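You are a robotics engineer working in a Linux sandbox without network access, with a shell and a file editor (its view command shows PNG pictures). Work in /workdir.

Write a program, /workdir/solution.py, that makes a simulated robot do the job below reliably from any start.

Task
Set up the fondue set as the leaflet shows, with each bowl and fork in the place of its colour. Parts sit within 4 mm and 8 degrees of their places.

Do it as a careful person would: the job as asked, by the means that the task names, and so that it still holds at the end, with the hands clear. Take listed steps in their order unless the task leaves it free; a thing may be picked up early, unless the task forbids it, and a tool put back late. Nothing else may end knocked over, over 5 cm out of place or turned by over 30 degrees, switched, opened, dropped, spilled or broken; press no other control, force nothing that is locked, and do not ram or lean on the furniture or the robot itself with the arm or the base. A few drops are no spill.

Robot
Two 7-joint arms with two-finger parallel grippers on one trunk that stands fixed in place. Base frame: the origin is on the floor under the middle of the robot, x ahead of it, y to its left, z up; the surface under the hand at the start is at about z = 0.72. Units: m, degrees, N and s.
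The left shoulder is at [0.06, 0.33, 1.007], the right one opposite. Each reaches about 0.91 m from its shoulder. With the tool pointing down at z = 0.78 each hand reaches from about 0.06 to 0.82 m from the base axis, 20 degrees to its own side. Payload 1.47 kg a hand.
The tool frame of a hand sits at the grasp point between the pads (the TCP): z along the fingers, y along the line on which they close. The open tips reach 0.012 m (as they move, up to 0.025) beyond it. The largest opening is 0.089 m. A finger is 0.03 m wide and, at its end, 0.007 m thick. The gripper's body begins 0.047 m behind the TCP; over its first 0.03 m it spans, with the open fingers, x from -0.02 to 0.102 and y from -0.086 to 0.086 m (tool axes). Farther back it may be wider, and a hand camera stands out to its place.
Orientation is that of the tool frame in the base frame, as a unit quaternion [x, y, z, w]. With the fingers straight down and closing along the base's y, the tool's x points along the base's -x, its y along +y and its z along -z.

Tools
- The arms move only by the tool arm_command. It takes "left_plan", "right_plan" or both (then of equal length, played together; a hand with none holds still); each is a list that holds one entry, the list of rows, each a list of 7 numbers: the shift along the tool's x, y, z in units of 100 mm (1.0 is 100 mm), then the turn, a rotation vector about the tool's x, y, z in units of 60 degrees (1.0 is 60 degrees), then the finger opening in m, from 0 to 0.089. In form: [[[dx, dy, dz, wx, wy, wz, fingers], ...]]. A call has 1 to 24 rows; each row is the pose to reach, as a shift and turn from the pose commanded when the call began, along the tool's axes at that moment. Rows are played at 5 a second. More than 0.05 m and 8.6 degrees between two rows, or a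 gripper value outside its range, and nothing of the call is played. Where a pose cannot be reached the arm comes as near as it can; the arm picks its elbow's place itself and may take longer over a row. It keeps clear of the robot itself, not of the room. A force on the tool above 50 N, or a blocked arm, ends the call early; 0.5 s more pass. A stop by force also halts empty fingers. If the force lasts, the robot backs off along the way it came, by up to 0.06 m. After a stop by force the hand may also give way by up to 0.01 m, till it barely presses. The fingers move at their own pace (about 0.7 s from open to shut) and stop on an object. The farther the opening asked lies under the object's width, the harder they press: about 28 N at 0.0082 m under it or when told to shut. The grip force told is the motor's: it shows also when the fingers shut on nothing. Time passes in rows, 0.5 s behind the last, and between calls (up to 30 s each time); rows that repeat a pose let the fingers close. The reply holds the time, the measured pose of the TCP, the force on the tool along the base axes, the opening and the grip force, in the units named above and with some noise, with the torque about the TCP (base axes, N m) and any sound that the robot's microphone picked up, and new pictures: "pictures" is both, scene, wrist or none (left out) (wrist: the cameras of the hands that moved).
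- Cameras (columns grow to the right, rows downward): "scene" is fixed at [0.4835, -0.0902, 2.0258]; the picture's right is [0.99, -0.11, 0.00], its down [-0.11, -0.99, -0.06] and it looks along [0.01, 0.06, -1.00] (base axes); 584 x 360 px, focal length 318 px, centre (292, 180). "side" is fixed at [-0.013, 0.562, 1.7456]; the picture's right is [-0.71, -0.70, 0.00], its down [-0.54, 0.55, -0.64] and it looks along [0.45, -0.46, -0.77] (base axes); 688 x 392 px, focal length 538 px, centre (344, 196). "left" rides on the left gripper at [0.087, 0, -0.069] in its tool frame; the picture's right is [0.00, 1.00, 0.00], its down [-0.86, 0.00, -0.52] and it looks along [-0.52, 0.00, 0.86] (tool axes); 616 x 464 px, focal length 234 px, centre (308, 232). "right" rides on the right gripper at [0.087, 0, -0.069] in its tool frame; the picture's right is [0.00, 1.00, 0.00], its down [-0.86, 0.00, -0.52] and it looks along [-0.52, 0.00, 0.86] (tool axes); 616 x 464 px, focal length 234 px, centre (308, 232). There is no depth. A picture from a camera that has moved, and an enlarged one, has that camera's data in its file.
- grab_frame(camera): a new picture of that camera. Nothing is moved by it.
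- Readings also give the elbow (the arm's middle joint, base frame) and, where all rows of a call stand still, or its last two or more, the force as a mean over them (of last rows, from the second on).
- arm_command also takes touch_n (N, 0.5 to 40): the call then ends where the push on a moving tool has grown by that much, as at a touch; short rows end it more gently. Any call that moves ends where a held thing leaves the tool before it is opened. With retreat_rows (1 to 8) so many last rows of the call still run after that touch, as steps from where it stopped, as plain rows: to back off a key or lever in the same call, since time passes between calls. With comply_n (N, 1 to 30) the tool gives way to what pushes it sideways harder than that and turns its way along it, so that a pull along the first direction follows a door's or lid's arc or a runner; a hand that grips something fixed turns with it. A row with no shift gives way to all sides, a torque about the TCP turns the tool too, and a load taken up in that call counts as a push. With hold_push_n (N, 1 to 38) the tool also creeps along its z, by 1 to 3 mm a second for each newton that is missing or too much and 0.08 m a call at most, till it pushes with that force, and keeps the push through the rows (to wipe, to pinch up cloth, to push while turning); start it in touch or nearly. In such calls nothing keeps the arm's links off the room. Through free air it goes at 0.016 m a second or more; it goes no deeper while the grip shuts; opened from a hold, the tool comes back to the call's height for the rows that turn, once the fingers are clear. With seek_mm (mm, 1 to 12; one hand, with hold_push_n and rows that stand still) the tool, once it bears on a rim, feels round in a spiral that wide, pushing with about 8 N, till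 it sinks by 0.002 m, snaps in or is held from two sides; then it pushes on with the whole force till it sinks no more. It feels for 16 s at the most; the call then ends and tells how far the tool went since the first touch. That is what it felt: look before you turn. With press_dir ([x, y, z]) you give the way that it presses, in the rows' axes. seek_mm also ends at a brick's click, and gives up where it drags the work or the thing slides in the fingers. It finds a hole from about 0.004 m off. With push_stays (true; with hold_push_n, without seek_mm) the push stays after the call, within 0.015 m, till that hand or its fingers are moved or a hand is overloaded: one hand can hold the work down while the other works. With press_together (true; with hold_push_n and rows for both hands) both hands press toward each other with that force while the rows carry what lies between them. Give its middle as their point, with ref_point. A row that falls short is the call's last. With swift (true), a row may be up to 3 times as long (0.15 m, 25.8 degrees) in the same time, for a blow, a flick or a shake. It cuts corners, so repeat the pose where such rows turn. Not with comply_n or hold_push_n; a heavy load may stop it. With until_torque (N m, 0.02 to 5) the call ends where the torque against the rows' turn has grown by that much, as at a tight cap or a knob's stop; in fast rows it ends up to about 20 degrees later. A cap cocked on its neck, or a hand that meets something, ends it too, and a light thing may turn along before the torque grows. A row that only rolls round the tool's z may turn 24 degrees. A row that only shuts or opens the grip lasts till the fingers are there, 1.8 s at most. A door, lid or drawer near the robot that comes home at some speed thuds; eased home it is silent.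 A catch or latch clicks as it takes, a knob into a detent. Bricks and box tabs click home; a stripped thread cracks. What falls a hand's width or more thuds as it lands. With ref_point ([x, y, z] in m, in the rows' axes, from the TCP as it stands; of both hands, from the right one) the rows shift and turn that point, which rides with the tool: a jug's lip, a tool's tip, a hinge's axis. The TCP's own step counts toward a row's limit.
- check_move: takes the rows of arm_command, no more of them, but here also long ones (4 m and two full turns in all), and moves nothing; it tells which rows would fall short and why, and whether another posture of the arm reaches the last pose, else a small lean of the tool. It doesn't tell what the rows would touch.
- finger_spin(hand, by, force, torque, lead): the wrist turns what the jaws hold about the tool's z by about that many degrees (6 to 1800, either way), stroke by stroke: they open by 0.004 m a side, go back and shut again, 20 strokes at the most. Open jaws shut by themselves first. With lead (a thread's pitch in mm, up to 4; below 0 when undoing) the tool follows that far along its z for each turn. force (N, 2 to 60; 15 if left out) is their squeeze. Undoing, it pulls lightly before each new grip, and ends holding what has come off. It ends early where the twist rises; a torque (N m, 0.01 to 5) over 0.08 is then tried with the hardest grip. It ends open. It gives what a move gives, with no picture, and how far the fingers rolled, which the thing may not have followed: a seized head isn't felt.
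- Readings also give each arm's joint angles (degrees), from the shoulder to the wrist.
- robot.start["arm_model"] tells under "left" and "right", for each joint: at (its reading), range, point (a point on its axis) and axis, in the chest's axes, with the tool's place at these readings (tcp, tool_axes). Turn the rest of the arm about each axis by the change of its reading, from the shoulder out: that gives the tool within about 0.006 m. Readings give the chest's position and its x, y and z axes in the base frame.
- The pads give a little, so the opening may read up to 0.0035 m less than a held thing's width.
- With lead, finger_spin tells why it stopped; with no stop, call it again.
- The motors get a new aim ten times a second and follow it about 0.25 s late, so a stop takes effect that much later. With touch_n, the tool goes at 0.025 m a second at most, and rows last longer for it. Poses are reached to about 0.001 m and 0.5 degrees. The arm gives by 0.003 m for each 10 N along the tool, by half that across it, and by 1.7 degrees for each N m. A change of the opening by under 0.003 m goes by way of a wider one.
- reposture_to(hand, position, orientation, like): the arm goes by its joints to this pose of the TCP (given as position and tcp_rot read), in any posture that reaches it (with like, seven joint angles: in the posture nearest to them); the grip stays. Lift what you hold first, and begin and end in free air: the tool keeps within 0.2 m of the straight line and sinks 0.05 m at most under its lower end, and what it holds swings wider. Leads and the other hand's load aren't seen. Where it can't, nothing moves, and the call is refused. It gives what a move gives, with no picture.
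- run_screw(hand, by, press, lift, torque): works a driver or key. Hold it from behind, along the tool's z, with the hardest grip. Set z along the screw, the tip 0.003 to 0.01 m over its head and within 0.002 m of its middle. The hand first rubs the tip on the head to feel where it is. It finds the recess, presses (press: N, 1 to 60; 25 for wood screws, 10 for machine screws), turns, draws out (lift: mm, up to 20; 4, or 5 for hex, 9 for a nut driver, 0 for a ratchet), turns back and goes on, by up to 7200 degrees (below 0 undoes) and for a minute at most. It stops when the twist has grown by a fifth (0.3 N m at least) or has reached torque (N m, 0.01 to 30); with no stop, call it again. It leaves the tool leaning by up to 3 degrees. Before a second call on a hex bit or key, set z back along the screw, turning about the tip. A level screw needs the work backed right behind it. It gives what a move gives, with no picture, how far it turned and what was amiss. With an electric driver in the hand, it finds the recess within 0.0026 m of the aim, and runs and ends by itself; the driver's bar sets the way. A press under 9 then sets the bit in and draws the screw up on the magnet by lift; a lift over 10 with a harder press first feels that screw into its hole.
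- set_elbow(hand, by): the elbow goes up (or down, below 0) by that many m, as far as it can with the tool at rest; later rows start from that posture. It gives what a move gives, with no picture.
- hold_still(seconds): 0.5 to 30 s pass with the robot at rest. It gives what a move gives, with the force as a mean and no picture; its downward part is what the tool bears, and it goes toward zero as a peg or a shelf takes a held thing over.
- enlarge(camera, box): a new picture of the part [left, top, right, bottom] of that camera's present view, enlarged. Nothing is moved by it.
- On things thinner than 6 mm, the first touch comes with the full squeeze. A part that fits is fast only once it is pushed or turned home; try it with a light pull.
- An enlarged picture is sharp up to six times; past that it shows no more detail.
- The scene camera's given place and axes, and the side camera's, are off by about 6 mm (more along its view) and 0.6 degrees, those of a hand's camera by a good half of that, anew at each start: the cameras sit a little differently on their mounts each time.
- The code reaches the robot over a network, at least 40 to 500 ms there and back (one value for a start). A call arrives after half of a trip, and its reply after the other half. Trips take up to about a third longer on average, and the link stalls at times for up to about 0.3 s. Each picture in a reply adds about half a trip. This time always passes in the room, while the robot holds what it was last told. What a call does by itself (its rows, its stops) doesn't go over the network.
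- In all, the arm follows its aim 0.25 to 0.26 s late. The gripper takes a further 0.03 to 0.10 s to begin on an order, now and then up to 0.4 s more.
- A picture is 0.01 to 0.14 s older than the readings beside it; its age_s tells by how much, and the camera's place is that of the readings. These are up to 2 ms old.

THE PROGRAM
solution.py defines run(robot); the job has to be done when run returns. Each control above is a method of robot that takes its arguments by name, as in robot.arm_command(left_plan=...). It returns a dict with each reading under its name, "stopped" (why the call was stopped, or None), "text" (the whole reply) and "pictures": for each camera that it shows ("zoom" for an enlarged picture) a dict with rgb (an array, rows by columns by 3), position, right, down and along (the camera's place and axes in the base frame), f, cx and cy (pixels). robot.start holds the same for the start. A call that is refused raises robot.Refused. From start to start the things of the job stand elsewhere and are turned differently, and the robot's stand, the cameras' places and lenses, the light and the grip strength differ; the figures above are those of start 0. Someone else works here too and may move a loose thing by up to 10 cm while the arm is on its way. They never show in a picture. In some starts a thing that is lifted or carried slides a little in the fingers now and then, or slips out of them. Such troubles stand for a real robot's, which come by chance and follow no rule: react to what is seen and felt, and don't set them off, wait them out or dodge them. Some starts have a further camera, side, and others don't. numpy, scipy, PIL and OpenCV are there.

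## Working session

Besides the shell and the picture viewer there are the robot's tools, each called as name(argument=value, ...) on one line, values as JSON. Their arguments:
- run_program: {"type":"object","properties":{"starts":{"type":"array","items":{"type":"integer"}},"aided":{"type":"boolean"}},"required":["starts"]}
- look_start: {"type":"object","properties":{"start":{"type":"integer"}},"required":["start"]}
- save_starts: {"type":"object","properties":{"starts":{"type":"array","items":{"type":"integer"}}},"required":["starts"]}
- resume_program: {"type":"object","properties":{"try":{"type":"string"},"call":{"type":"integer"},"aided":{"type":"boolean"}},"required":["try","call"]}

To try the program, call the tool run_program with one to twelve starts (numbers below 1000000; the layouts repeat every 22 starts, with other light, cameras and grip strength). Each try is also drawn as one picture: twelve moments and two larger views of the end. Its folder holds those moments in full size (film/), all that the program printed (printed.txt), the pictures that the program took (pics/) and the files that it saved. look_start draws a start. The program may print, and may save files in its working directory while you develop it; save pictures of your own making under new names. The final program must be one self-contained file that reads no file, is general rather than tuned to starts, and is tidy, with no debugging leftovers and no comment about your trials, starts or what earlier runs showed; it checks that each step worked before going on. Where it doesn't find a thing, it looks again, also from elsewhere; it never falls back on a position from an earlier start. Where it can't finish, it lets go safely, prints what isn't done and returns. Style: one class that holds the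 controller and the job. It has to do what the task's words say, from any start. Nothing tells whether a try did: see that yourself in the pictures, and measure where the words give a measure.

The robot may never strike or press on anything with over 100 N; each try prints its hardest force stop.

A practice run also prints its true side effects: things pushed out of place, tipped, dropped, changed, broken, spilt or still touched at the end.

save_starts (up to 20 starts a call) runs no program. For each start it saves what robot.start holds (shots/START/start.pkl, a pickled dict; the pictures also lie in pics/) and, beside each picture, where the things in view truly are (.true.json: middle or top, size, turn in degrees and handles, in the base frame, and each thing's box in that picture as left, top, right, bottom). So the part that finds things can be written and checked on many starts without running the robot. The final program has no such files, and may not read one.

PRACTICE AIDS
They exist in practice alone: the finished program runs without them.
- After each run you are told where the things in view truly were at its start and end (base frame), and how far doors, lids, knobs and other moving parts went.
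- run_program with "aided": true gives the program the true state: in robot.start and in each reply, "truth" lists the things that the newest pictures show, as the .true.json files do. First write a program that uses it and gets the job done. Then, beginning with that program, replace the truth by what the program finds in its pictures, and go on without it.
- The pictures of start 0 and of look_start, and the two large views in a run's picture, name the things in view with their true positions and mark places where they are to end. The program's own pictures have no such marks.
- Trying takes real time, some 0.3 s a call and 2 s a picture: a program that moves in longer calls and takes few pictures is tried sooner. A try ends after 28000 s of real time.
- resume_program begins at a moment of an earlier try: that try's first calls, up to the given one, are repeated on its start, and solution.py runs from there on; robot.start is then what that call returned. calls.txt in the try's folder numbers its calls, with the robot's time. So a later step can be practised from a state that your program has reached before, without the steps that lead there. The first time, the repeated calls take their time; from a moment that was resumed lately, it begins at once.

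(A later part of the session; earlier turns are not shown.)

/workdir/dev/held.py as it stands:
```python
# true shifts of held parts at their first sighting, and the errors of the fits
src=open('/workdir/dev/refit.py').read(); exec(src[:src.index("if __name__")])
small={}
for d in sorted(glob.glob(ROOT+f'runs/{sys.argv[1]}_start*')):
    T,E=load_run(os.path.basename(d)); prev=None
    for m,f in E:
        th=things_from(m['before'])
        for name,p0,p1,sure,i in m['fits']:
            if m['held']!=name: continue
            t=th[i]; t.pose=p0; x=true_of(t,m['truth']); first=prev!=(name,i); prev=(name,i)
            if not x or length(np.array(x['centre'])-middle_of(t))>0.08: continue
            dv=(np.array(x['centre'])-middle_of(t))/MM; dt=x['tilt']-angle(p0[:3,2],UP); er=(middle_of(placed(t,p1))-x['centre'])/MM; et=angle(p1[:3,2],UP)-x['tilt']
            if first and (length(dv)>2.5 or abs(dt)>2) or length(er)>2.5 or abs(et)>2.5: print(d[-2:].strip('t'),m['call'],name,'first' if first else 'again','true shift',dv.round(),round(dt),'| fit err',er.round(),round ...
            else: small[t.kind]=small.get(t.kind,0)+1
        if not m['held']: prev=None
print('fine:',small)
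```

run_program(starts=[0,1,3,8,13,16,19,24,27,29,33,43], aided=true)

```text
start 0: the program ran to its end; ended at 973 s after 421 calls; force stops 0; side effects: none; picture: runs/016_start0/film.png
truly, at the start (base frame, m): fondue board middle [0.543, -0.08, 0.779], turned -1.0 degrees; stand leg middle [0.415, 0.195, 0.768], turned -90.0 degrees; stand leg middle [0.47, 0.195, 0.768], turned -90.0 degrees; stand leg middle [0.525, 0.195, 0.768], turned -90.0 degrees; candle cup middle [0.378, -0.539, 0.732], turned 54.0 degrees; tea light middle [0.311, -0.427, 0.728], turned -75.0 degrees; pot ring middle [0.597, -0.278, 0.744], turned -90.0 degrees; fondue pot middle [0.455, -0.31, 0.758], turned 0.0 degrees; fondue lid middle [0.537, -0.471, 0.75], turned -90.0 degrees; red dip bowl middle [0.499, 0.082, 0.741], turned -45.0 degrees; red fondue fork middle [0.64, 0.245, 0.824], turned -90.0 degrees; yellow dip bowl middle [0.647, 0.408, 0.741], turned -33.0 degrees; yellow fondue fork middle [0.64, 0.345, 0.824], turned -90.0 degrees; green dip bowl middle [0.36, 0.1, 0.741], turned -15.0 degrees; green fondue fork middle [0.64, 0.195, 0.824], turned -90.0 degrees; blue dip bowl middle [0.521, 0.252, 0.749], turned -32.0 degrees
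truly, at the end (base frame, m): fondue board middle [0.543, -0.081, 0.779], turned -1.0 degrees; stand leg middle [0.583, -0.125, 0.77], turned -91.0 degrees; stand leg middle [0.544, -0.054, 0.77], turned -91.0 degrees; stand leg middle [0.502, -0.124, 0.77], turned -81.0 degrees; candle cup middle [0.544, -0.101, 0.744], turned 54.0 degrees; tea light middle [0.544, -0.101, 0.756], turned -72.0 degrees; pot ring middle [0.543, -0.101, 0.804], turned -121.0 degrees; fondue pot middle [0.543, -0.133, 0.831], turned -3.0 degrees; fondue lid middle [0.544, -0.102, 0.875], turned -87.0 degrees; red dip bowl middle [0.43, -0.141, 0.753], turned -45.0 degrees; red fondue fork middle [0.472, 0.005, 0.83], turned 0.0 degrees; yellow dip bowl middle [0.431, -0.057, 0.753], turned 57.0 degrees; yellow fondue fork middle [0.521, 0.004, 0.83], turned -1.0 degrees; green dip bowl middle [0.656, -0.061, 0.753], turned -39.0 degrees; green fondue fork middle [0.568, 0.004, 0.83], turned -1.0 degrees; blue dip bowl middle [0.654, -0.145, 0.753], turned -13.0 degrees
The fondue set is set up.

start 1: the program ran to its end; ended at 954 s after 381 calls; force stops 0; side effects: none; picture: runs/016_start1/film.png
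truly, at the start (base frame, m): fondue board middle [0.574, -0.119, 0.779], turned 178.0 degrees; stand leg middle [0.515, 0.095, 0.768], turned -90.0 degrees; stand leg middle [0.57, 0.095, 0.768], turned -90.0 degrees; stand leg middle [0.625, 0.095, 0.768], turned -90.0 degrees; candle cup middle [0.433, -0.426, 0.732], turned 109.0 degrees; tea light middle [0.576, -0.582, 0.733], turned 180.0 degrees; pot ring middle [0.701, -0.371, 0.744], turned -87.0 degrees; fondue pot middle [0.561, -0.411, 0.758], turned 3.0 degrees; fondue lid middle [0.709, -0.499, 0.757], turned -87.0 degrees; red dip bowl middle [0.43, 0.226, 0.741], turned 118.0 degrees; red fondue fork middle [0.74, 0.145, 0.824], turned -90.0 degrees; yellow dip bowl middle [0.839, 0.191, 0.741], turned -4.0 degrees; yellow fondue fork middle [0.74, 0.245, 0.824], turned -90.0 degrees; green dip bowl middle [0.678, 0.264, 0.749], turned 176.0 degrees; green fondue fork middle [0.74, 0.095, 0.824], turned -90.0 degrees; blue dip bowl middle [0.423, 0.132, 0.741], turned -44.0 degrees
truly, at the end (base frame, m): fondue board middle [0.574, -0.119, 0.779], turned 178.0 degrees; stand leg middle [0.534, -0.074, 0.77], turned -92.0 degrees; stand leg middle [0.573, -0.146, 0.77], turned -92.0 degrees; stand leg middle [0.616, -0.077, 0.77], turned -92.0 degrees; candle cup middle [0.574, -0.1, 0.744], turned 107.0 degrees; tea light middle [0.574, -0.101, 0.756], turned 174.0 degrees; pot ring middle [0.574, -0.1, 0.804], turned -62.0 degrees; fondue pot middle [0.574, -0.069, 0.831], turned -178.0 degrees; fondue lid middle [0.575, -0.101, 0.875], turned -90.0 degrees; red dip bowl middle [0.687, -0.062, 0.753], turned 117.0 degrees; red fondue fork middle [0.644, -0.206, 0.83], turned 178.0 degrees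; yellow dip bowl middle [0.685, -0.145, 0.753], turned -31.0 degrees; yellow fondue fork middle [0.596, -0.205, 0.83], turned 179.0 degrees; green dip bowl middle [0.461, -0.139, 0.753], turned 113.0 degrees; green fondue fork middle [0.547, -0.203, 0.83], turned 178.0 degrees; blue dip bowl middle [0.464, -0.054, 0.753], turned -46.0 degrees
Setback: the grip on the tea light missed.
Setback: the tea light is not where it was.
The fondue set is set up.

start 3: the program ran to its end; ended at 843 s after 363 calls; force stops 0; side effects: none; picture: runs/016_start3/film.png
truly, at the start (base frame, m): fondue board middle [0.645, -0.08, 0.779], turned -90.0 degrees; stand leg middle [0.553, 0.148, 0.768], turned -82.0 degrees; stand leg middle [0.607, 0.156, 0.768], turned -82.0 degrees; stand leg middle [0.661, 0.164, 0.768], turned -82.0 degrees; candle cup middle [0.43, -0.539, 0.732], turned 22.0 degrees; tea light middle [0.789, -0.227, 0.728], turned -98.0 degrees; pot ring middle [0.699, -0.341, 0.744], turned -93.0 degrees; fondue pot middle [0.429, -0.125, 0.75], turned -145.0 degrees; fondue lid middle [0.461, -0.33, 0.746], turned 148.0 degrees; red dip bowl middle [0.446, 0.289, 0.741], turned 29.0 degrees; red fondue fork middle [0.768, 0.229, 0.824], turned -82.0 degrees; yellow dip bowl middle [0.439, 0.092, 0.741], turned 86.0 degrees; yellow fondue fork middle [0.755, 0.328, 0.824], turned -82.0 degrees; green dip bowl middle [0.618, 0.332, 0.749], turned 91.0 degrees; green fondue fork middle [0.775, 0.18, 0.824], turned -82.0 degrees; blue dip bowl middle [0.645, 0.259, 0.749], turned 85.0 degrees
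truly, at the end (base frame, m): fondue board middle [0.645, -0.08, 0.779], turned -90.0 degrees; stand leg middle [0.601, -0.121, 0.77], turned -80.0 degrees; stand leg middle [0.672, -0.08, 0.77], turned -110.0 degrees; stand leg middle [0.601, -0.039, 0.77], turned -79.0 degrees; candle cup middle [0.624, -0.08, 0.744], turned 24.0 degrees; tea light middle [0.624, -0.08, 0.756], turned -62.0 degrees; pot ring middle [0.625, -0.08, 0.804], turned -90.0 degrees; fondue pot middle [0.593, -0.081, 0.831], turned -91.0 degrees; fondue lid middle [0.624, -0.082, 0.875], turned 148.0 degrees; red dip bowl middle [0.583, 0.031, 0.753], turned 35.0 degrees; red fondue fork middle [0.73, -0.008, 0.83], turned -91.0 degrees; yellow dip bowl middle [0.667, 0.032, 0.753], turned 52.0 degrees; yellow fondue fork middle [0.73, -0.056, 0.83], turned -89.0 degrees; green dip bowl middle [0.667, -0.192, 0.753], turned 109.0 degrees; green fondue fork middle [0.73, -0.103, 0.83], turned -90.0 degrees; blue dip bowl middle [0.583, -0.192, 0.753], turned 87.0 degrees
The fondue set is set up.

start 8: the program ran to its end; ended at 891 s after 337 calls; force stops 0; side effects: none; picture: runs/016_start8/film.png
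truly, at the start (base frame, m): fondue board middle [0.591, -0.108, 0.779], turned 4.0 degrees; stand leg middle [0.486, 0.062, 0.768], turned -90.0 degrees; stand leg middle [0.541, 0.061, 0.768], turned -90.0 degrees; stand leg middle [0.596, 0.061, 0.768], turned -90.0 degrees; candle cup middle [0.555, -0.595, 0.732], turned -95.0 degrees; tea light middle [0.591, -0.513, 0.736], turned 25.0 degrees; pot ring middle [0.663, -0.334, 0.744], turned -93.0 degrees; fondue pot middle [0.442, -0.417, 0.758], turned -163.0 degrees; fondue lid middle [0.727, -0.518, 0.75], turned -20.0 degrees; red dip bowl middle [0.743, 0.291, 0.741], turned -2.0 degrees; red fondue fork middle [0.711, 0.111, 0.824], turned -90.0 degrees; yellow dip bowl middle [0.497, 0.152, 0.749], turned -34.0 degrees; yellow fondue fork middle [0.711, 0.211, 0.824], turned -90.0 degrees; green dip bowl middle [0.463, 0.298, 0.741], turned 93.0 degrees; green fondue fork middle [0.711, 0.061, 0.824], turned -90.0 degrees; blue dip bowl middle [0.635, 0.233, 0.749], turned -102.0 degrees
truly, at the end (base frame, m): fondue board middle [0.591, -0.108, 0.779], turned 4.0 degrees; stand leg middle [0.554, -0.155, 0.77], turned -86.0 degrees; stand leg middle [0.635, -0.149, 0.77], turned -88.0 degrees; stand leg middle [0.589, -0.082, 0.77], turned -86.0 degrees; candle cup middle [0.593, -0.129, 0.744], turned -93.0 degrees; tea light middle [0.593, -0.129, 0.756], turned 20.0 degrees; pot ring middle [0.593, -0.128, 0.804], turned -115.0 degrees; fondue pot middle [0.442, -0.417, 0.758], turned -163.0 degrees; fondue lid middle [0.727, -0.518, 0.75], turned -20.0 degrees; red dip bowl middle [0.483, -0.178, 0.753], turned 16.0 degrees; red fondue fork middle [0.518, 0.018, 0.727], turned -87.0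 degrees; yellow dip bowl middle [0.478, -0.095, 0.753], turned -36.0 degrees; yellow fondue fork middle [0.561, -0.026, 0.83], turned -175.0 degrees; green dip bowl middle [0.702, -0.078, 0.753], turned 92.0 degrees; green fondue fork middle [0.61, -0.022, 0.83], turned -176.0 degrees; blue dip bowl middle [0.707, -0.163, 0.753], turned -54.0 degrees
Setback: the yellow bowl slipped out of the fingers.
Setback: the red fork slipped out of the fingers.
Setback: no hand can bring the red fork to its place.
Setback: no hand can bring the red fork to its place.
Setback: no hand can bring the red fork to its place.
Setback: no hand can bring the red fork to its place.
Stopped: the red fork could not be set in its place.
Not done: red fork, pot, lid.

start 13: the program ran to its end; ended at 966 s after 349 calls; force stops 0; side effects: none; picture: runs/016_start13/film.png
truly, at the start (base frame, m): fondue board middle [0.639, -0.12, 0.779], turned -94.0 degrees; stand leg middle [0.515, 0.095, 0.768], turned -90.0 degrees; stand leg middle [0.57, 0.095, 0.768], turned -90.0 degrees; stand leg middle [0.625, 0.095, 0.768], turned -90.0 degrees; candle cup middle [0.454, -0.247, 0.732], turned -5.0 degrees; tea light middle [0.542, -0.669, 0.728], turned 76.0 degrees; pot ring middle [0.697, -0.378, 0.744], turned -90.0 degrees; fondue pot middle [0.5, -0.52, 0.758], turned -93.0 degrees; fondue lid middle [0.731, -0.529, 0.757], turned -13.0 degrees; red dip bowl middle [0.509, 0.292, 0.746], turned 11.0 degrees; red fondue fork middle [0.74, 0.145, 0.824], turned -90.0 degrees; yellow dip bowl middle [0.453, -0.101, 0.741], turned -164.0 degrees; yellow fondue fork middle [0.74, 0.245, 0.824], turned -90.0 degrees; green dip bowl middle [0.415, 0.199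, 0.741], turned 136.0 degrees; green fondue fork middle [0.74, 0.095, 0.824], turned -90.0 degrees; blue dip bowl middle [0.457, -0.017, 0.741], turned -95.0 degrees
truly, at the end (base frame, m): fondue board middle [0.635, -0.12, 0.779], turned -94.0 degrees; stand leg middle [0.589, -0.157, 0.77], turned -93.0 degrees; stand leg middle [0.594, -0.076, 0.77], turned -93.0 degrees; stand leg middle [0.662, -0.121, 0.77], turned -95.0 degrees; candle cup middle [0.615, -0.118, 0.744], turned 10.0 degrees; tea light middle [0.616, -0.117, 0.756], turned 70.0 degrees; pot ring middle [0.615, -0.119, 0.804], turned -94.0 degrees; fondue pot middle [0.583, -0.116, 0.831], turned -93.0 degrees; fondue lid middle [0.616, -0.117, 0.875], turned -18.0 degrees; red dip bowl middle [0.581, -0.005, 0.753], turned 10.0 degrees; red fondue fork middle [0.725, -0.053, 0.83], turned -91.0 degrees; yellow dip bowl middle [0.664, -0.009, 0.753], turned -149.0 degrees; yellow fondue fork middle [0.721, -0.102, 0.83], turned -93.0 degrees; green dip bowl middle [0.65, -0.233, 0.753], turned 131.0 degrees; green fondue fork middle [0.718, -0.149, 0.83], turned -94.0 degrees; blue dip bowl middle [0.565, -0.227, 0.753], turned -97.0 degrees
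The fondue set is set up.

start 16: the program ran to its end; ended at 926 s after 384 calls; force stops 0; side effects: none; picture: runs/016_start16/film.png
truly, at the start (base frame, m): fondue board middle [0.676, -0.132, 0.779], turned 95.0 degrees; stand leg middle [0.515, 0.095, 0.768], turned -90.0 degrees; stand leg middle [0.57, 0.095, 0.768], turned -90.0 degrees; stand leg middle [0.625, 0.095, 0.768], turned -90.0 degrees; candle cup middle [0.496, -0.144, 0.732], turned 43.0 degrees; tea light middle [0.413, -0.381, 0.728], turned 105.0 degrees; pot ring middle [0.692, -0.384, 0.744], turned -85.0 degrees; fondue pot middle [0.55, -0.483, 0.758], turned 176.0 degrees; fondue lid middle [0.753, -0.578, 0.75], turned 32.0 degrees; red dip bowl middle [0.492, 0.309, 0.741], turned -132.0 degrees; red fondue fork middle [0.74, 0.145, 0.824], turned -90.0 degrees; yellow dip bowl middle [0.851, 0.264, 0.741], turned -99.0 degrees; yellow fondue fork middle [0.74, 0.245, 0.824], turned -90.0 degrees; green dip bowl middle [0.648, 0.251, 0.749], turned -94.0 degrees; green fondue fork middle [0.74, 0.095, 0.824], turned -90.0 degrees; blue dip bowl middle [0.408, 0.149, 0.741], turned 123.0 degrees
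truly, at the end (base frame, m): fondue board middle [0.676, -0.132, 0.779], turned 95.0 degrees; stand leg middle [0.717, -0.088, 0.77], turned -84.0 degrees; stand leg middle [0.723, -0.169, 0.77], turned -82.0 degrees; stand leg middle [0.649, -0.134, 0.77], turned -93.0 degrees; candle cup middle [0.697, -0.13, 0.744], turned 76.0 degrees; tea light middle [0.697, -0.129, 0.756], turned 102.0 degrees; pot ring middle [0.696, -0.131, 0.804], turned -25.0 degrees; fondue pot middle [0.727, -0.128, 0.831], turned 94.0 degrees; fondue lid middle [0.696, -0.13, 0.875], turned 25.0 degrees; red dip bowl middle [0.748, -0.239, 0.753], turned -125.0 degrees; red fondue fork middle [0.597, -0.211, 0.83], turned -87.0 degrees; yellow dip bowl middle [0.664, -0.246, 0.753], turned -127.0 degrees; yellow fondue fork middle [0.593, -0.163, 0.83], turned -79.0 degrees; green dip bowl middle [0.645, -0.022, 0.753], turned -76.0 degrees; green fondue fork middle [0.589, -0.115, 0.83], turned -87.0 degrees; blue dip bowl middle [0.729, -0.016, 0.753], turned 177.0 degrees
The fondue set is set up.

start 19: the program ran to its end; ended at 188 s after 46 calls; force stops 0; side effects: none; picture: runs/016_start19/film.png
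truly, at the start (base frame, m): fondue board middle [0.53, -0.028, 0.779], turned -88.0 degrees; stand leg middle [0.415, 0.195, 0.768], turned -90.0 degrees; stand leg middle [0.47, 0.195, 0.768], turned -90.0 degrees; stand leg middle [0.525, 0.195, 0.768], turned -90.0 degrees; candle cup middle [0.373, -0.44, 0.737], turned -107.0 degrees; tea light middle [0.474, -0.247, 0.736], turned -115.0 degrees; pot ring middle [0.597, -0.278, 0.744], turned -90.0 degrees; fondue pot middle [0.373, -0.293, 0.756], turned 179.0 degrees; fondue lid middle [0.6, -0.478, 0.75], turned -163.0 degrees; red dip bowl middle [0.82, 0.199, 0.741], turned 102.0 degrees; red fondue fork middle [0.64, 0.245, 0.824], turned -90.0 degrees; yellow dip bowl middle [0.567, 0.256, 0.749], turned -84.0 degrees; yellow fondue fork middle [0.64, 0.345, 0.824], turned -90.0 degrees; green dip bowl middle [0.325, 0.329, 0.741], turned -102.0 degrees; green fondue fork middle [0.64, 0.195, 0.824], turned -90.0 degrees; blue dip bowl middle [0.338, 0.1, 0.741], turned 123.0 degrees
truly, at the end (base frame, m): fondue board middle [0.53, -0.028, 0.779], turned -88.0 degrees; stand leg middle [0.415, 0.195, 0.768], turned -90.0 degrees; stand leg middle [0.47, 0.195, 0.768], turned -90.0 degrees; stand leg middle [0.525, 0.195, 0.768], turned -90.0 degrees; candle cup middle [0.373, -0.44, 0.737], turned -107.0 degrees; tea light middle [0.474, -0.247, 0.736], turned -115.0 degrees; pot ring middle [0.597, -0.278, 0.744], turned -90.0 degrees; fondue pot middle [0.373, -0.293, 0.756], turned 179.0 degrees; fondue lid middle [0.6, -0.478, 0.75], turned -163.0 degrees; red dip bowl middle [0.82, 0.199, 0.741], turned 102.0 degrees; red fondue fork middle [0.64, 0.245, 0.824], turned -90.0 degrees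; yellow dip bowl middle [0.567, 0.256, 0.749], turned -84.0 degrees; yellow fondue fork middle [0.64, 0.345, 0.824], turned -90.0 degrees; green dip bowl middle [0.325, 0.329, 0.741], turned -102.0 degrees; green fondue fork middle [0.64, 0.195, 0.824], turned -90.0 degrees; blue dip bowl middle [0.338, 0.1, 0.741], turned 123.0 degrees
Stopped: row 1 steps farther than a row can; nothing moved.
Not done: cup, tea light, leg, leg, leg, ring, blue bowl, green bowl, yellow bowl, red bowl, blue fork, green fork, yellow fork, red fork, pot, lid.

start 24: the program ran to its end; ended at 875 s after 360 calls; force stops 0; side effects: none; picture: runs/016_start24/film.png
truly, at the start (base frame, m): fondue board middle [0.543, -0.072, 0.779], turned -175.0 degrees; stand leg middle [0.415, 0.195, 0.768], turned -90.0 degrees; stand leg middle [0.47, 0.195, 0.768], turned -90.0 degrees; stand leg middle [0.525, 0.195, 0.768], turned -90.0 degrees; candle cup middle [0.335, -0.457, 0.732], turned -179.0 degrees; tea light middle [0.463, -0.606, 0.728], turned 92.0 degrees; pot ring middle [0.597, -0.278, 0.744], turned -90.0 degrees; fondue pot middle [0.455, -0.31, 0.758], turned 0.0 degrees; fondue lid middle [0.624, -0.478, 0.75], turned -127.0 degrees; red dip bowl middle [0.409, 0.284, 0.749], turned 88.0 degrees; red fondue fork middle [0.64, 0.245, 0.824], turned -90.0 degrees; yellow dip bowl middle [0.579, 0.402, 0.741], turned -24.0 degrees; yellow fondue fork middle [0.64, 0.345, 0.824], turned -90.0 degrees; green dip bowl middle [0.477, 0.375, 0.749], turned -178.0 degrees; green fondue fork middle [0.64, 0.195, 0.824], turned -90.0 degrees; blue dip bowl middle [0.671, 0.102, 0.741], turned -55.0 degrees
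truly, at the end (base frame, m): fondue board middle [0.543, -0.072, 0.779], turned -175.0 degrees; stand leg middle [0.499, -0.032, 0.77], turned -85.0 degrees; stand leg middle [0.546, -0.098, 0.77], turned -85.0 degrees; stand leg middle [0.58, -0.025, 0.77], turned -86.0 degrees; candle cup middle [0.542, -0.052, 0.744], turned -175.0 degrees; tea light middle [0.542, -0.053, 0.756], turned 98.0 degrees; pot ring middle [0.541, -0.052, 0.804], turned -55.0 degrees; fondue pot middle [0.54, -0.02, 0.831], turned -178.0 degrees; fondue lid middle [0.542, -0.052, 0.875], turned -130.0 degrees; red dip bowl middle [0.65, 0.0, 0.753], turned 107.0 degrees; red fondue fork middle [0.623, -0.15, 0.83], turned -175.0 degrees; yellow dip bowl middle [0.657, -0.084, 0.753], turned -15.0 degrees; yellow fondue fork middle [0.574, -0.155, 0.83], turned -176.0 degrees; green dip bowl middle [0.434, -0.102, 0.753], turned -170.0 degrees; green fondue fork middle [0.527, -0.158, 0.83], turned -175.0 degrees; blue dip bowl middle [0.426, -0.019, 0.753], turned -121.0 degrees
The fondue set is set up.

start 27: the program ran to its end; ended at 849 s after 346 calls; force stops 0; side effects: none; picture: runs/016_start27/film.png
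truly, at the start (base frame, m): fondue board middle [0.586, -0.036, 0.779], turned 85.0 degrees; stand leg middle [0.396, 0.188, 0.768], turned -92.0 degrees; stand leg middle [0.451, 0.185, 0.768], turned -92.0 degrees; stand leg middle [0.506, 0.183, 0.768], turned -92.0 degrees; candle cup middle [0.328, -0.519, 0.732], turned 111.0 degrees; tea light middle [0.485, -0.438, 0.736], turned -90.0 degrees; pot ring middle [0.597, -0.278, 0.744], turned -90.0 degrees; fondue pot middle [0.368, -0.3, 0.755], turned 0.0 degrees; fondue lid middle [0.638, -0.484, 0.749], turned 179.0 degrees; red dip bowl middle [0.775, 0.291, 0.741], turned 1.0 degrees; red fondue fork middle [0.623, 0.229, 0.824], turned -92.0 degrees; yellow dip bowl middle [0.566, 0.249, 0.749], turned 26.0 degrees; yellow fondue fork middle [0.627, 0.329, 0.824], turned -92.0 degrees; green dip bowl middle [0.494, 0.409, 0.741], turned 140.0 degrees; green fondue fork middle [0.621, 0.179, 0.824], turned -92.0 degrees; blue dip bowl middle [0.351, 0.255, 0.745], turned -1.0 degrees
truly, at the end (base frame, m): fondue board middle [0.586, -0.036, 0.779], turned 85.0 degrees; stand leg middle [0.633, 0.001, 0.77], turned -95.0 degrees; stand leg middle [0.626, -0.08, 0.77], turned -95.0 degrees; stand leg middle [0.559, -0.034, 0.77], turned -95.0 degrees; candle cup middle [0.606, -0.037, 0.744], turned 107.0 degrees; tea light middle [0.606, -0.036, 0.756], turned -86.0 degrees; pot ring middle [0.606, -0.037, 0.804], turned -34.0 degrees; fondue pot middle [0.637, -0.041, 0.831], turned 82.0 degrees; fondue lid middle [0.606, -0.038, 0.875], turned -174.0 degrees; red dip bowl middle [0.638, -0.152, 0.753], turned -1.0 degrees; red fondue fork middle [0.495, -0.1, 0.83], turned -93.0 degrees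; yellow dip bowl middle [0.555, -0.145, 0.753], turned 32.0 degrees; yellow fondue fork middle [0.499, -0.052, 0.83], turned -111.0 degrees; green dip bowl middle [0.572, 0.077, 0.753], turned 123.0 degrees; green fondue fork middle [0.503, -0.005, 0.83], turned -88.0 degrees; blue dip bowl middle [0.657, 0.07, 0.753], turned -89.0 degrees
The fondue set is set up.

start 29: the program ran to its end; ended at 870 s after 381 calls; force stops 0; side effects: none; picture: runs/016_start29/film.png
truly, at the start (base frame, m): fondue board middle [0.623, -0.027, 0.779], turned -179.0 degrees; stand leg middle [0.515, 0.195, 0.768], turned -90.0 degrees; stand leg middle [0.57, 0.195, 0.768], turned -90.0 degrees; stand leg middle [0.625, 0.195, 0.768], turned -90.0 degrees; candle cup middle [0.443, -0.259, 0.732], turned -134.0 degrees; tea light middle [0.439, -0.354, 0.728], turned 109.0 degrees; pot ring middle [0.711, -0.287, 0.744], turned -94.0 degrees; fondue pot middle [0.567, -0.309, 0.758], turned -4.0 degrees; fondue lid middle [0.704, -0.494, 0.749], turned -38.0 degrees; red dip bowl middle [0.744, 0.432, 0.741], turned -74.0 degrees; red fondue fork middle [0.74, 0.245, 0.824], turned -90.0 degrees; yellow dip bowl middle [0.434, 0.278, 0.741], turned -47.0 degrees; yellow fondue fork middle [0.74, 0.345, 0.824], turned -90.0 degrees; green dip bowl middle [0.845, 0.356, 0.741], turned -37.0 degrees; green fondue fork middle [0.74, 0.195, 0.824], turned -90.0 degrees; blue dip bowl middle [0.528, 0.416, 0.741], turned 140.0 degrees
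truly, at the end (base frame, m): fondue board middle [0.623, -0.027, 0.779], turned -179.0 degrees; stand leg middle [0.663, 0.018, 0.77], turned -89.0 degrees; stand leg middle [0.582, 0.016, 0.77], turned -89.0 degrees; stand leg middle [0.623, -0.053, 0.77], turned -89.0 degrees; candle cup middle [0.622, -0.006, 0.744], turned -132.0 degrees; tea light middle [0.622, -0.006, 0.756], turned 111.0 degrees; pot ring middle [0.623, -0.007, 0.804], turned -59.0 degrees; fondue pot middle [0.62, 0.025, 0.831], turned -175.0 degrees; fondue lid middle [0.622, -0.006, 0.875], turned 3.0 degrees; red dip bowl middle [0.733, 0.038, 0.753], turned -44.0 degrees; red fondue fork middle [0.696, -0.111, 0.83], turned -178.0 degrees; yellow dip bowl middle [0.735, -0.046, 0.753], turned -9.0 degrees; yellow fondue fork middle [0.648, -0.112, 0.83], turned -179.0 degrees; green dip bowl middle [0.512, -0.05, 0.753], turned 174.0 degrees; green fondue fork middle [0.601, -0.112, 0.83], turned -178.0 degrees; blue dip bowl middle [0.509, 0.033, 0.753], turned 144.0 degrees
The fondue set is set up.

start 33: the program ran to its end; ended at 894 s after 367 calls; force stops 0; side effects: none; picture: runs/016_start33/film.png
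truly, at the start (base frame, m): fondue board middle [0.553, -0.029, 0.779], turned -91.0 degrees; stand leg middle [0.415, 0.195, 0.768], turned -90.0 degrees; stand leg middle [0.47, 0.195, 0.768], turned -90.0 degrees; stand leg middle [0.525, 0.195, 0.768], turned -90.0 degrees; candle cup middle [0.333, -0.292, 0.732], turned 131.0 degrees; tea light middle [0.327, -0.392, 0.728], turned 29.0 degrees; pot ring middle [0.597, -0.278, 0.744], turned -90.0 degrees; fondue pot middle [0.455, -0.31, 0.758], turned 0.0 degrees; fondue lid middle [0.597, -0.497, 0.746], turned 150.0 degrees; red dip bowl middle [0.853, 0.358, 0.741], turned -76.0 degrees; red fondue fork middle [0.64, 0.245, 0.824], turned -90.0 degrees; yellow dip bowl middle [0.761, 0.349, 0.741], turned 166.0 degrees; yellow fondue fork middle [0.64, 0.345, 0.824], turned -90.0 degrees; green dip bowl middle [0.328, 0.196, 0.741], turned -16.0 degrees; green fondue fork middle [0.64, 0.195, 0.824], turned -90.0 degrees; blue dip bowl middle [0.456, 0.407, 0.741], turned -79.0 degrees
truly, at the end (base frame, m): fondue board middle [0.55, -0.03, 0.779], turned -91.0 degrees; stand leg middle [0.506, -0.07, 0.77], turned -91.0 degrees; stand leg middle [0.507, 0.011, 0.77], turned -90.0 degrees; stand leg middle [0.577, -0.031, 0.77], turned -75.0 degrees; candle cup middle [0.529, -0.03, 0.744], turned 130.0 degrees; tea light middle [0.529, -0.03, 0.756], turned 1.0 degrees; pot ring middle [0.53, -0.03, 0.804], turned -90.0 degrees; fondue pot middle [0.497, -0.029, 0.831], turned -90.0 degrees; fondue lid middle [0.53, -0.03, 0.875], turned 149.0 degrees; red dip bowl middle [0.489, 0.083, 0.753], turned -155.0 degrees; red fondue fork middle [0.636, 0.041, 0.83], turned -87.0 degrees; yellow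 dip bowl middle [0.572, 0.081, 0.753], turned 171.0 degrees; yellow fondue fork middle [0.635, -0.008, 0.83], turned -91.0 degrees; green dip bowl middle [0.571, -0.142, 0.753], turned -16.0 degrees; green fondue fork middle [0.634, -0.056, 0.83], turned -91.0 degrees; blue dip bowl middle [0.488, -0.142, 0.753], turned -79.0 degrees
The fondue set is set up.

start 43: the program ran to its end; ended at 1003 s after 376 calls; force stops 0; side effects: none; picture: runs/016_start43/film.png
truly, at the start (base frame, m): fondue board middle [0.533, 0.028, 0.779], turned -94.0 degrees; stand leg middle [0.376, 0.247, 0.768], turned -89.0 degrees; stand leg middle [0.431, 0.248, 0.768], turned -89.0 degrees; stand leg middle [0.486, 0.249, 0.768], turned -89.0 degrees; candle cup middle [0.291, -0.385, 0.732], turned 58.0 degrees; tea light middle [0.447, -0.451, 0.728], turned 5.0 degrees; pot ring middle [0.547, -0.228, 0.744], turned -90.0 degrees; fondue pot middle [0.281, -0.153, 0.75], turned -27.0 degrees; fondue lid middle [0.568, -0.428, 0.75], turned -79.0 degrees; red dip bowl middle [0.387, 0.451, 0.745], turned 110.0 degrees; red fondue fork middle [0.6, 0.301, 0.824], turned -89.0 degrees; yellow dip bowl middle [0.543, 0.409, 0.749], turned 168.0 degrees; yellow fondue fork middle [0.599, 0.401, 0.824], turned -89.0 degrees; green dip bowl middle [0.31, 0.02, 0.741], turned 139.0 degrees; green fondue fork middle [0.601, 0.251, 0.824], turned -89.0 degrees; blue dip bowl middle [0.807, 0.306, 0.741], turned 140.0 degrees
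truly, at the end (base frame, m): fondue board middle [0.532, 0.028, 0.779], turned -94.0 degrees; stand leg middle [0.485, -0.009, 0.77], turned -88.0 degrees; stand leg middle [0.491, 0.071, 0.77], turned -94.0 degrees; stand leg middle [0.559, 0.026, 0.77], turned -100.0 degrees; candle cup middle [0.511, 0.029, 0.744], turned 23.0 degrees; tea light middle [0.511, 0.029, 0.756], turned -1.0 degrees; pot ring middle [0.511, 0.03, 0.804], turned -94.0 degrees; fondue pot middle [0.478, 0.031, 0.831], turned -90.0 degrees; fondue lid middle [0.512, 0.032, 0.875], turned -80.0 degrees; red dip bowl middle [0.478, 0.143, 0.753], turned 105.0 degrees; red fondue fork middle [0.621, 0.094, 0.83], turned -94.0 degrees; yellow dip bowl middle [0.561, 0.139, 0.753], turned 136.0 degrees; yellow fondue fork middle [0.618, 0.047, 0.83], turned -94.0 degrees; green dip bowl middle [0.545, -0.085, 0.753], turned 146.0 degrees; green fondue fork middle [0.614, -0.002, 0.83], turned -93.0 degrees; blue dip bowl middle [0.463, -0.08, 0.753], turned -175.0 degrees
The fondue set is set up.
```

```bash
cd /workdir; ls runs | grep 016; tail -8 runs/016_start19/log.txt | sed -E 's/ +/ /g' | cut -c1-200; cat runs/016_start0/printed.txt | cut -c1-300 | head; tail -1 runs/016_start*/log.txt | grep real | tr '\n' ' '
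```

```text
016_start0
016_start1
016_start13
016_start16
016_start19
016_start24
016_start27
016_start29
016_start3
016_start33
016_start43
016_start8
[40 140s] l n14 at [0.2786 0.3284 0.9617] [-0.4 9.8 0.3] miss [-0.7 -0.1 0.8] 0.4 w 88.8 F [0.5, -1.0, 0.5] el 146 
[42 173s] l n19 at [0.2747 0.4191 0.8674] [-60. 30.3 -0. ] miss [ 0.3 1.3 -0. ] 0.3 w 88.8 F [-0.5, -0.4, 0.5] el 121 
[44 182s] l n24 at [0.2004 0.3877 0.9176] [-60.1 30.1 0.1] miss [ 18.5 85.3 -12.4] 91.7 w 88.8 F [-0.1, 0.5, 0.2] el 163 
[45 183s] REFUSED arm_command row 1 steps farther than a row can; nothing moved
[45 183s] PRINT Stopped: row 1 steps farther than a row can; nothing moved.
[46 183s] l n19 at [0.331 0.5512 1.121 ] [29.9 -0.1 0. ] miss [1. 1.2 1. ] 0.1 w 88.8 F [1.2, 0.1, 0.8] el 28 
[46 188s] PRINT Not done: cup, tea light, leg, leg, leg, ring, blue bowl, green bowl, yellow bowl, red bowl, blue fork, green fork, yellow fork, red fork, pot, lid.
[46 188s] real 715s cpu 118s
The fondue set is set up.tail: option used in invalid context -- 1
```

```bash
cd /workdir; export OMP_NUM_THREADS=1 OPENBLAS_NUM_THREADS=1; python dev/held.py 016 2>&1 | cut -c1-140 | head -40; grep -h "set_in" runs/016_start*/log.txt | awk '{print $4, ($6>3||$6<-2)?$6:"ok"}' | sort | uniq -c; grep -c SEEK runs/016_start*/log.txt | tr '\n' ' '
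```

```text
0 64 cup first true shift [-0.  0. -5.] 3 | fit err [ 0. -0. -0.] -2 sure 0.67
0 66 cup again true shift [1. 0. 0.] 3 | fit err [-1. -0. -0.] -3 sure 0.71
0 87 tea light again true shift [1. 1. 0.] 3 | fit err [-1. -1. -0.] -3 sure 0.81
0 106 tea light first true shift [-0.  1. -1.] 5 | fit err [-1. -0. -0.] -4 sure 0.84
0 125 tea light first true shift [-0.  1. -0.] 5 | fit err [-0. -0. -0.] -4 sure 0.86
0 388 pot first true shift [-2. -3. -0.] 0 | fit err [ 0. -1.  1.] 1 sure 0.72
1 230 yellow bowl first true shift [-3. -2.  1.] 4 | fit err [-0.  0.  1.] -2 sure 0.82
13 50 cup first true shift [ 2. -0.  4.] 0 | fit err [-1. -1.  0.] 0 sure 0.78
13 317 pot first true shift [-1. -0. -3.] 1 | fit err [1. 1. 2.] 0 sure 0.75
16 52 cup first true shift [ 0.  1. -0.] 1 | fit err [-0. -1. -1.] 3 sure 0.74
16 54 cup again true shift [0. 0. 0.] 3 | fit err [-0. -0. -1.] -3 sure 0.76
16 276 green fork first true shift [ 3. -1. -0.] 0 | fit err [-1.  1.  0.] 0 sure 0.40
16 335 pot first true shift [ 3. -1. -2.] 1 | fit err [-1. -2.  2.] 0 sure 0.81
24 83 tea light first true shift [ 2. -0. -0.] 5 | fit err [-1.  0.  0.] -4 sure 0.78
24 326 pot first true shift [ 5.  3. -9.] 2 | fit err [0. 1. 1.] 1 sure 0.70
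27 312 pot first true shift [-1. -3. -7.] 4 | fit err [1. 1. 1.] 1 sure 0.70
29 75 cup first true shift [-2. -0.  2.] 8 | fit err [1. 0. 0.] 6 sure 0.65
29 77 cup again true shift [-0. -0. -0.] 6 | fit err [0. 0. 1.] -6 sure 0.72
29 326 red fork first true shift [-0. -0.  1.] 0 | fit err [-1.  0. -3.] 0 sure 0.34
3 63 cup first true shift [0. 0. 5.] 8 | fit err [-0.  0. -0.] 0 sure 0.73
3 84 tea light first true shift [-0.  2. -1.] 4 | fit err [ 0. -1.  2.] -4 sure 0.89
33 55 cup first true shift [0. 0. 4.] 3 | fit err [ 0. -2.  1.] -1 sure 0.65
33 79 tea light first true shift [ 1.  1. -0.] 4 | fit err [-0. -1.  2.] -4 sure 0.87
33 334 pot first true shift [ 0. -3. -1.] 1 | fit err [ 3. -1.  0.] 0 sure 0.82
43 69 cup first true shift [2. 1. 4.] 11 | fit err [ 1.  1. -4.] -4 sure 0.62
43 93 tea light first true shift [ 0. -0. -0.] 3 | fit err [0. 0. 0.] -2 sure 0.90
43 245 red bowl first true shift [ 1.  0. -0.] 3 | fit err [-1.  0.  0.] -1 sure 0.69
43 345 pot first true shift [ 1. -1. -2.] 1 | fit err [ 1. -0.  1.] 0 sure 0.82
8 51 cup first true shift [-0.  1. -1.] 0 | fit err [ 0. -0.  0.] 3 sure 0.69
8 69 tea light first true shift [-1.  1. -1.] 4 | fit err [ 0. -0.  1.] -3 sure 0.87
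fine: {'tea light': 6, 'leg': 33, 'ring': 11, 'bowl': 43, 'fork': 30, 'lid': 11, 'cup': 8, 'pot': 5}
      1 True -2.8
      1 True 3.2
    177 True ok
runs/016_start0/log.txt:6 runs/016_start1/log.txt:2 runs/016_start13/log.txt:5 runs/016_start16/log.txt:4 runs/016_start19/log.txt:0 runs/016_start24/log.txt:3 runs/016_start27/log.txt:2 runs/016_start29/log.txt:3 runs/016_start3/log.txt:1 runs/016_start33/log.txt:7 runs/016_start43/log.txt:7 runs/016_start8/log.txt:0 
```

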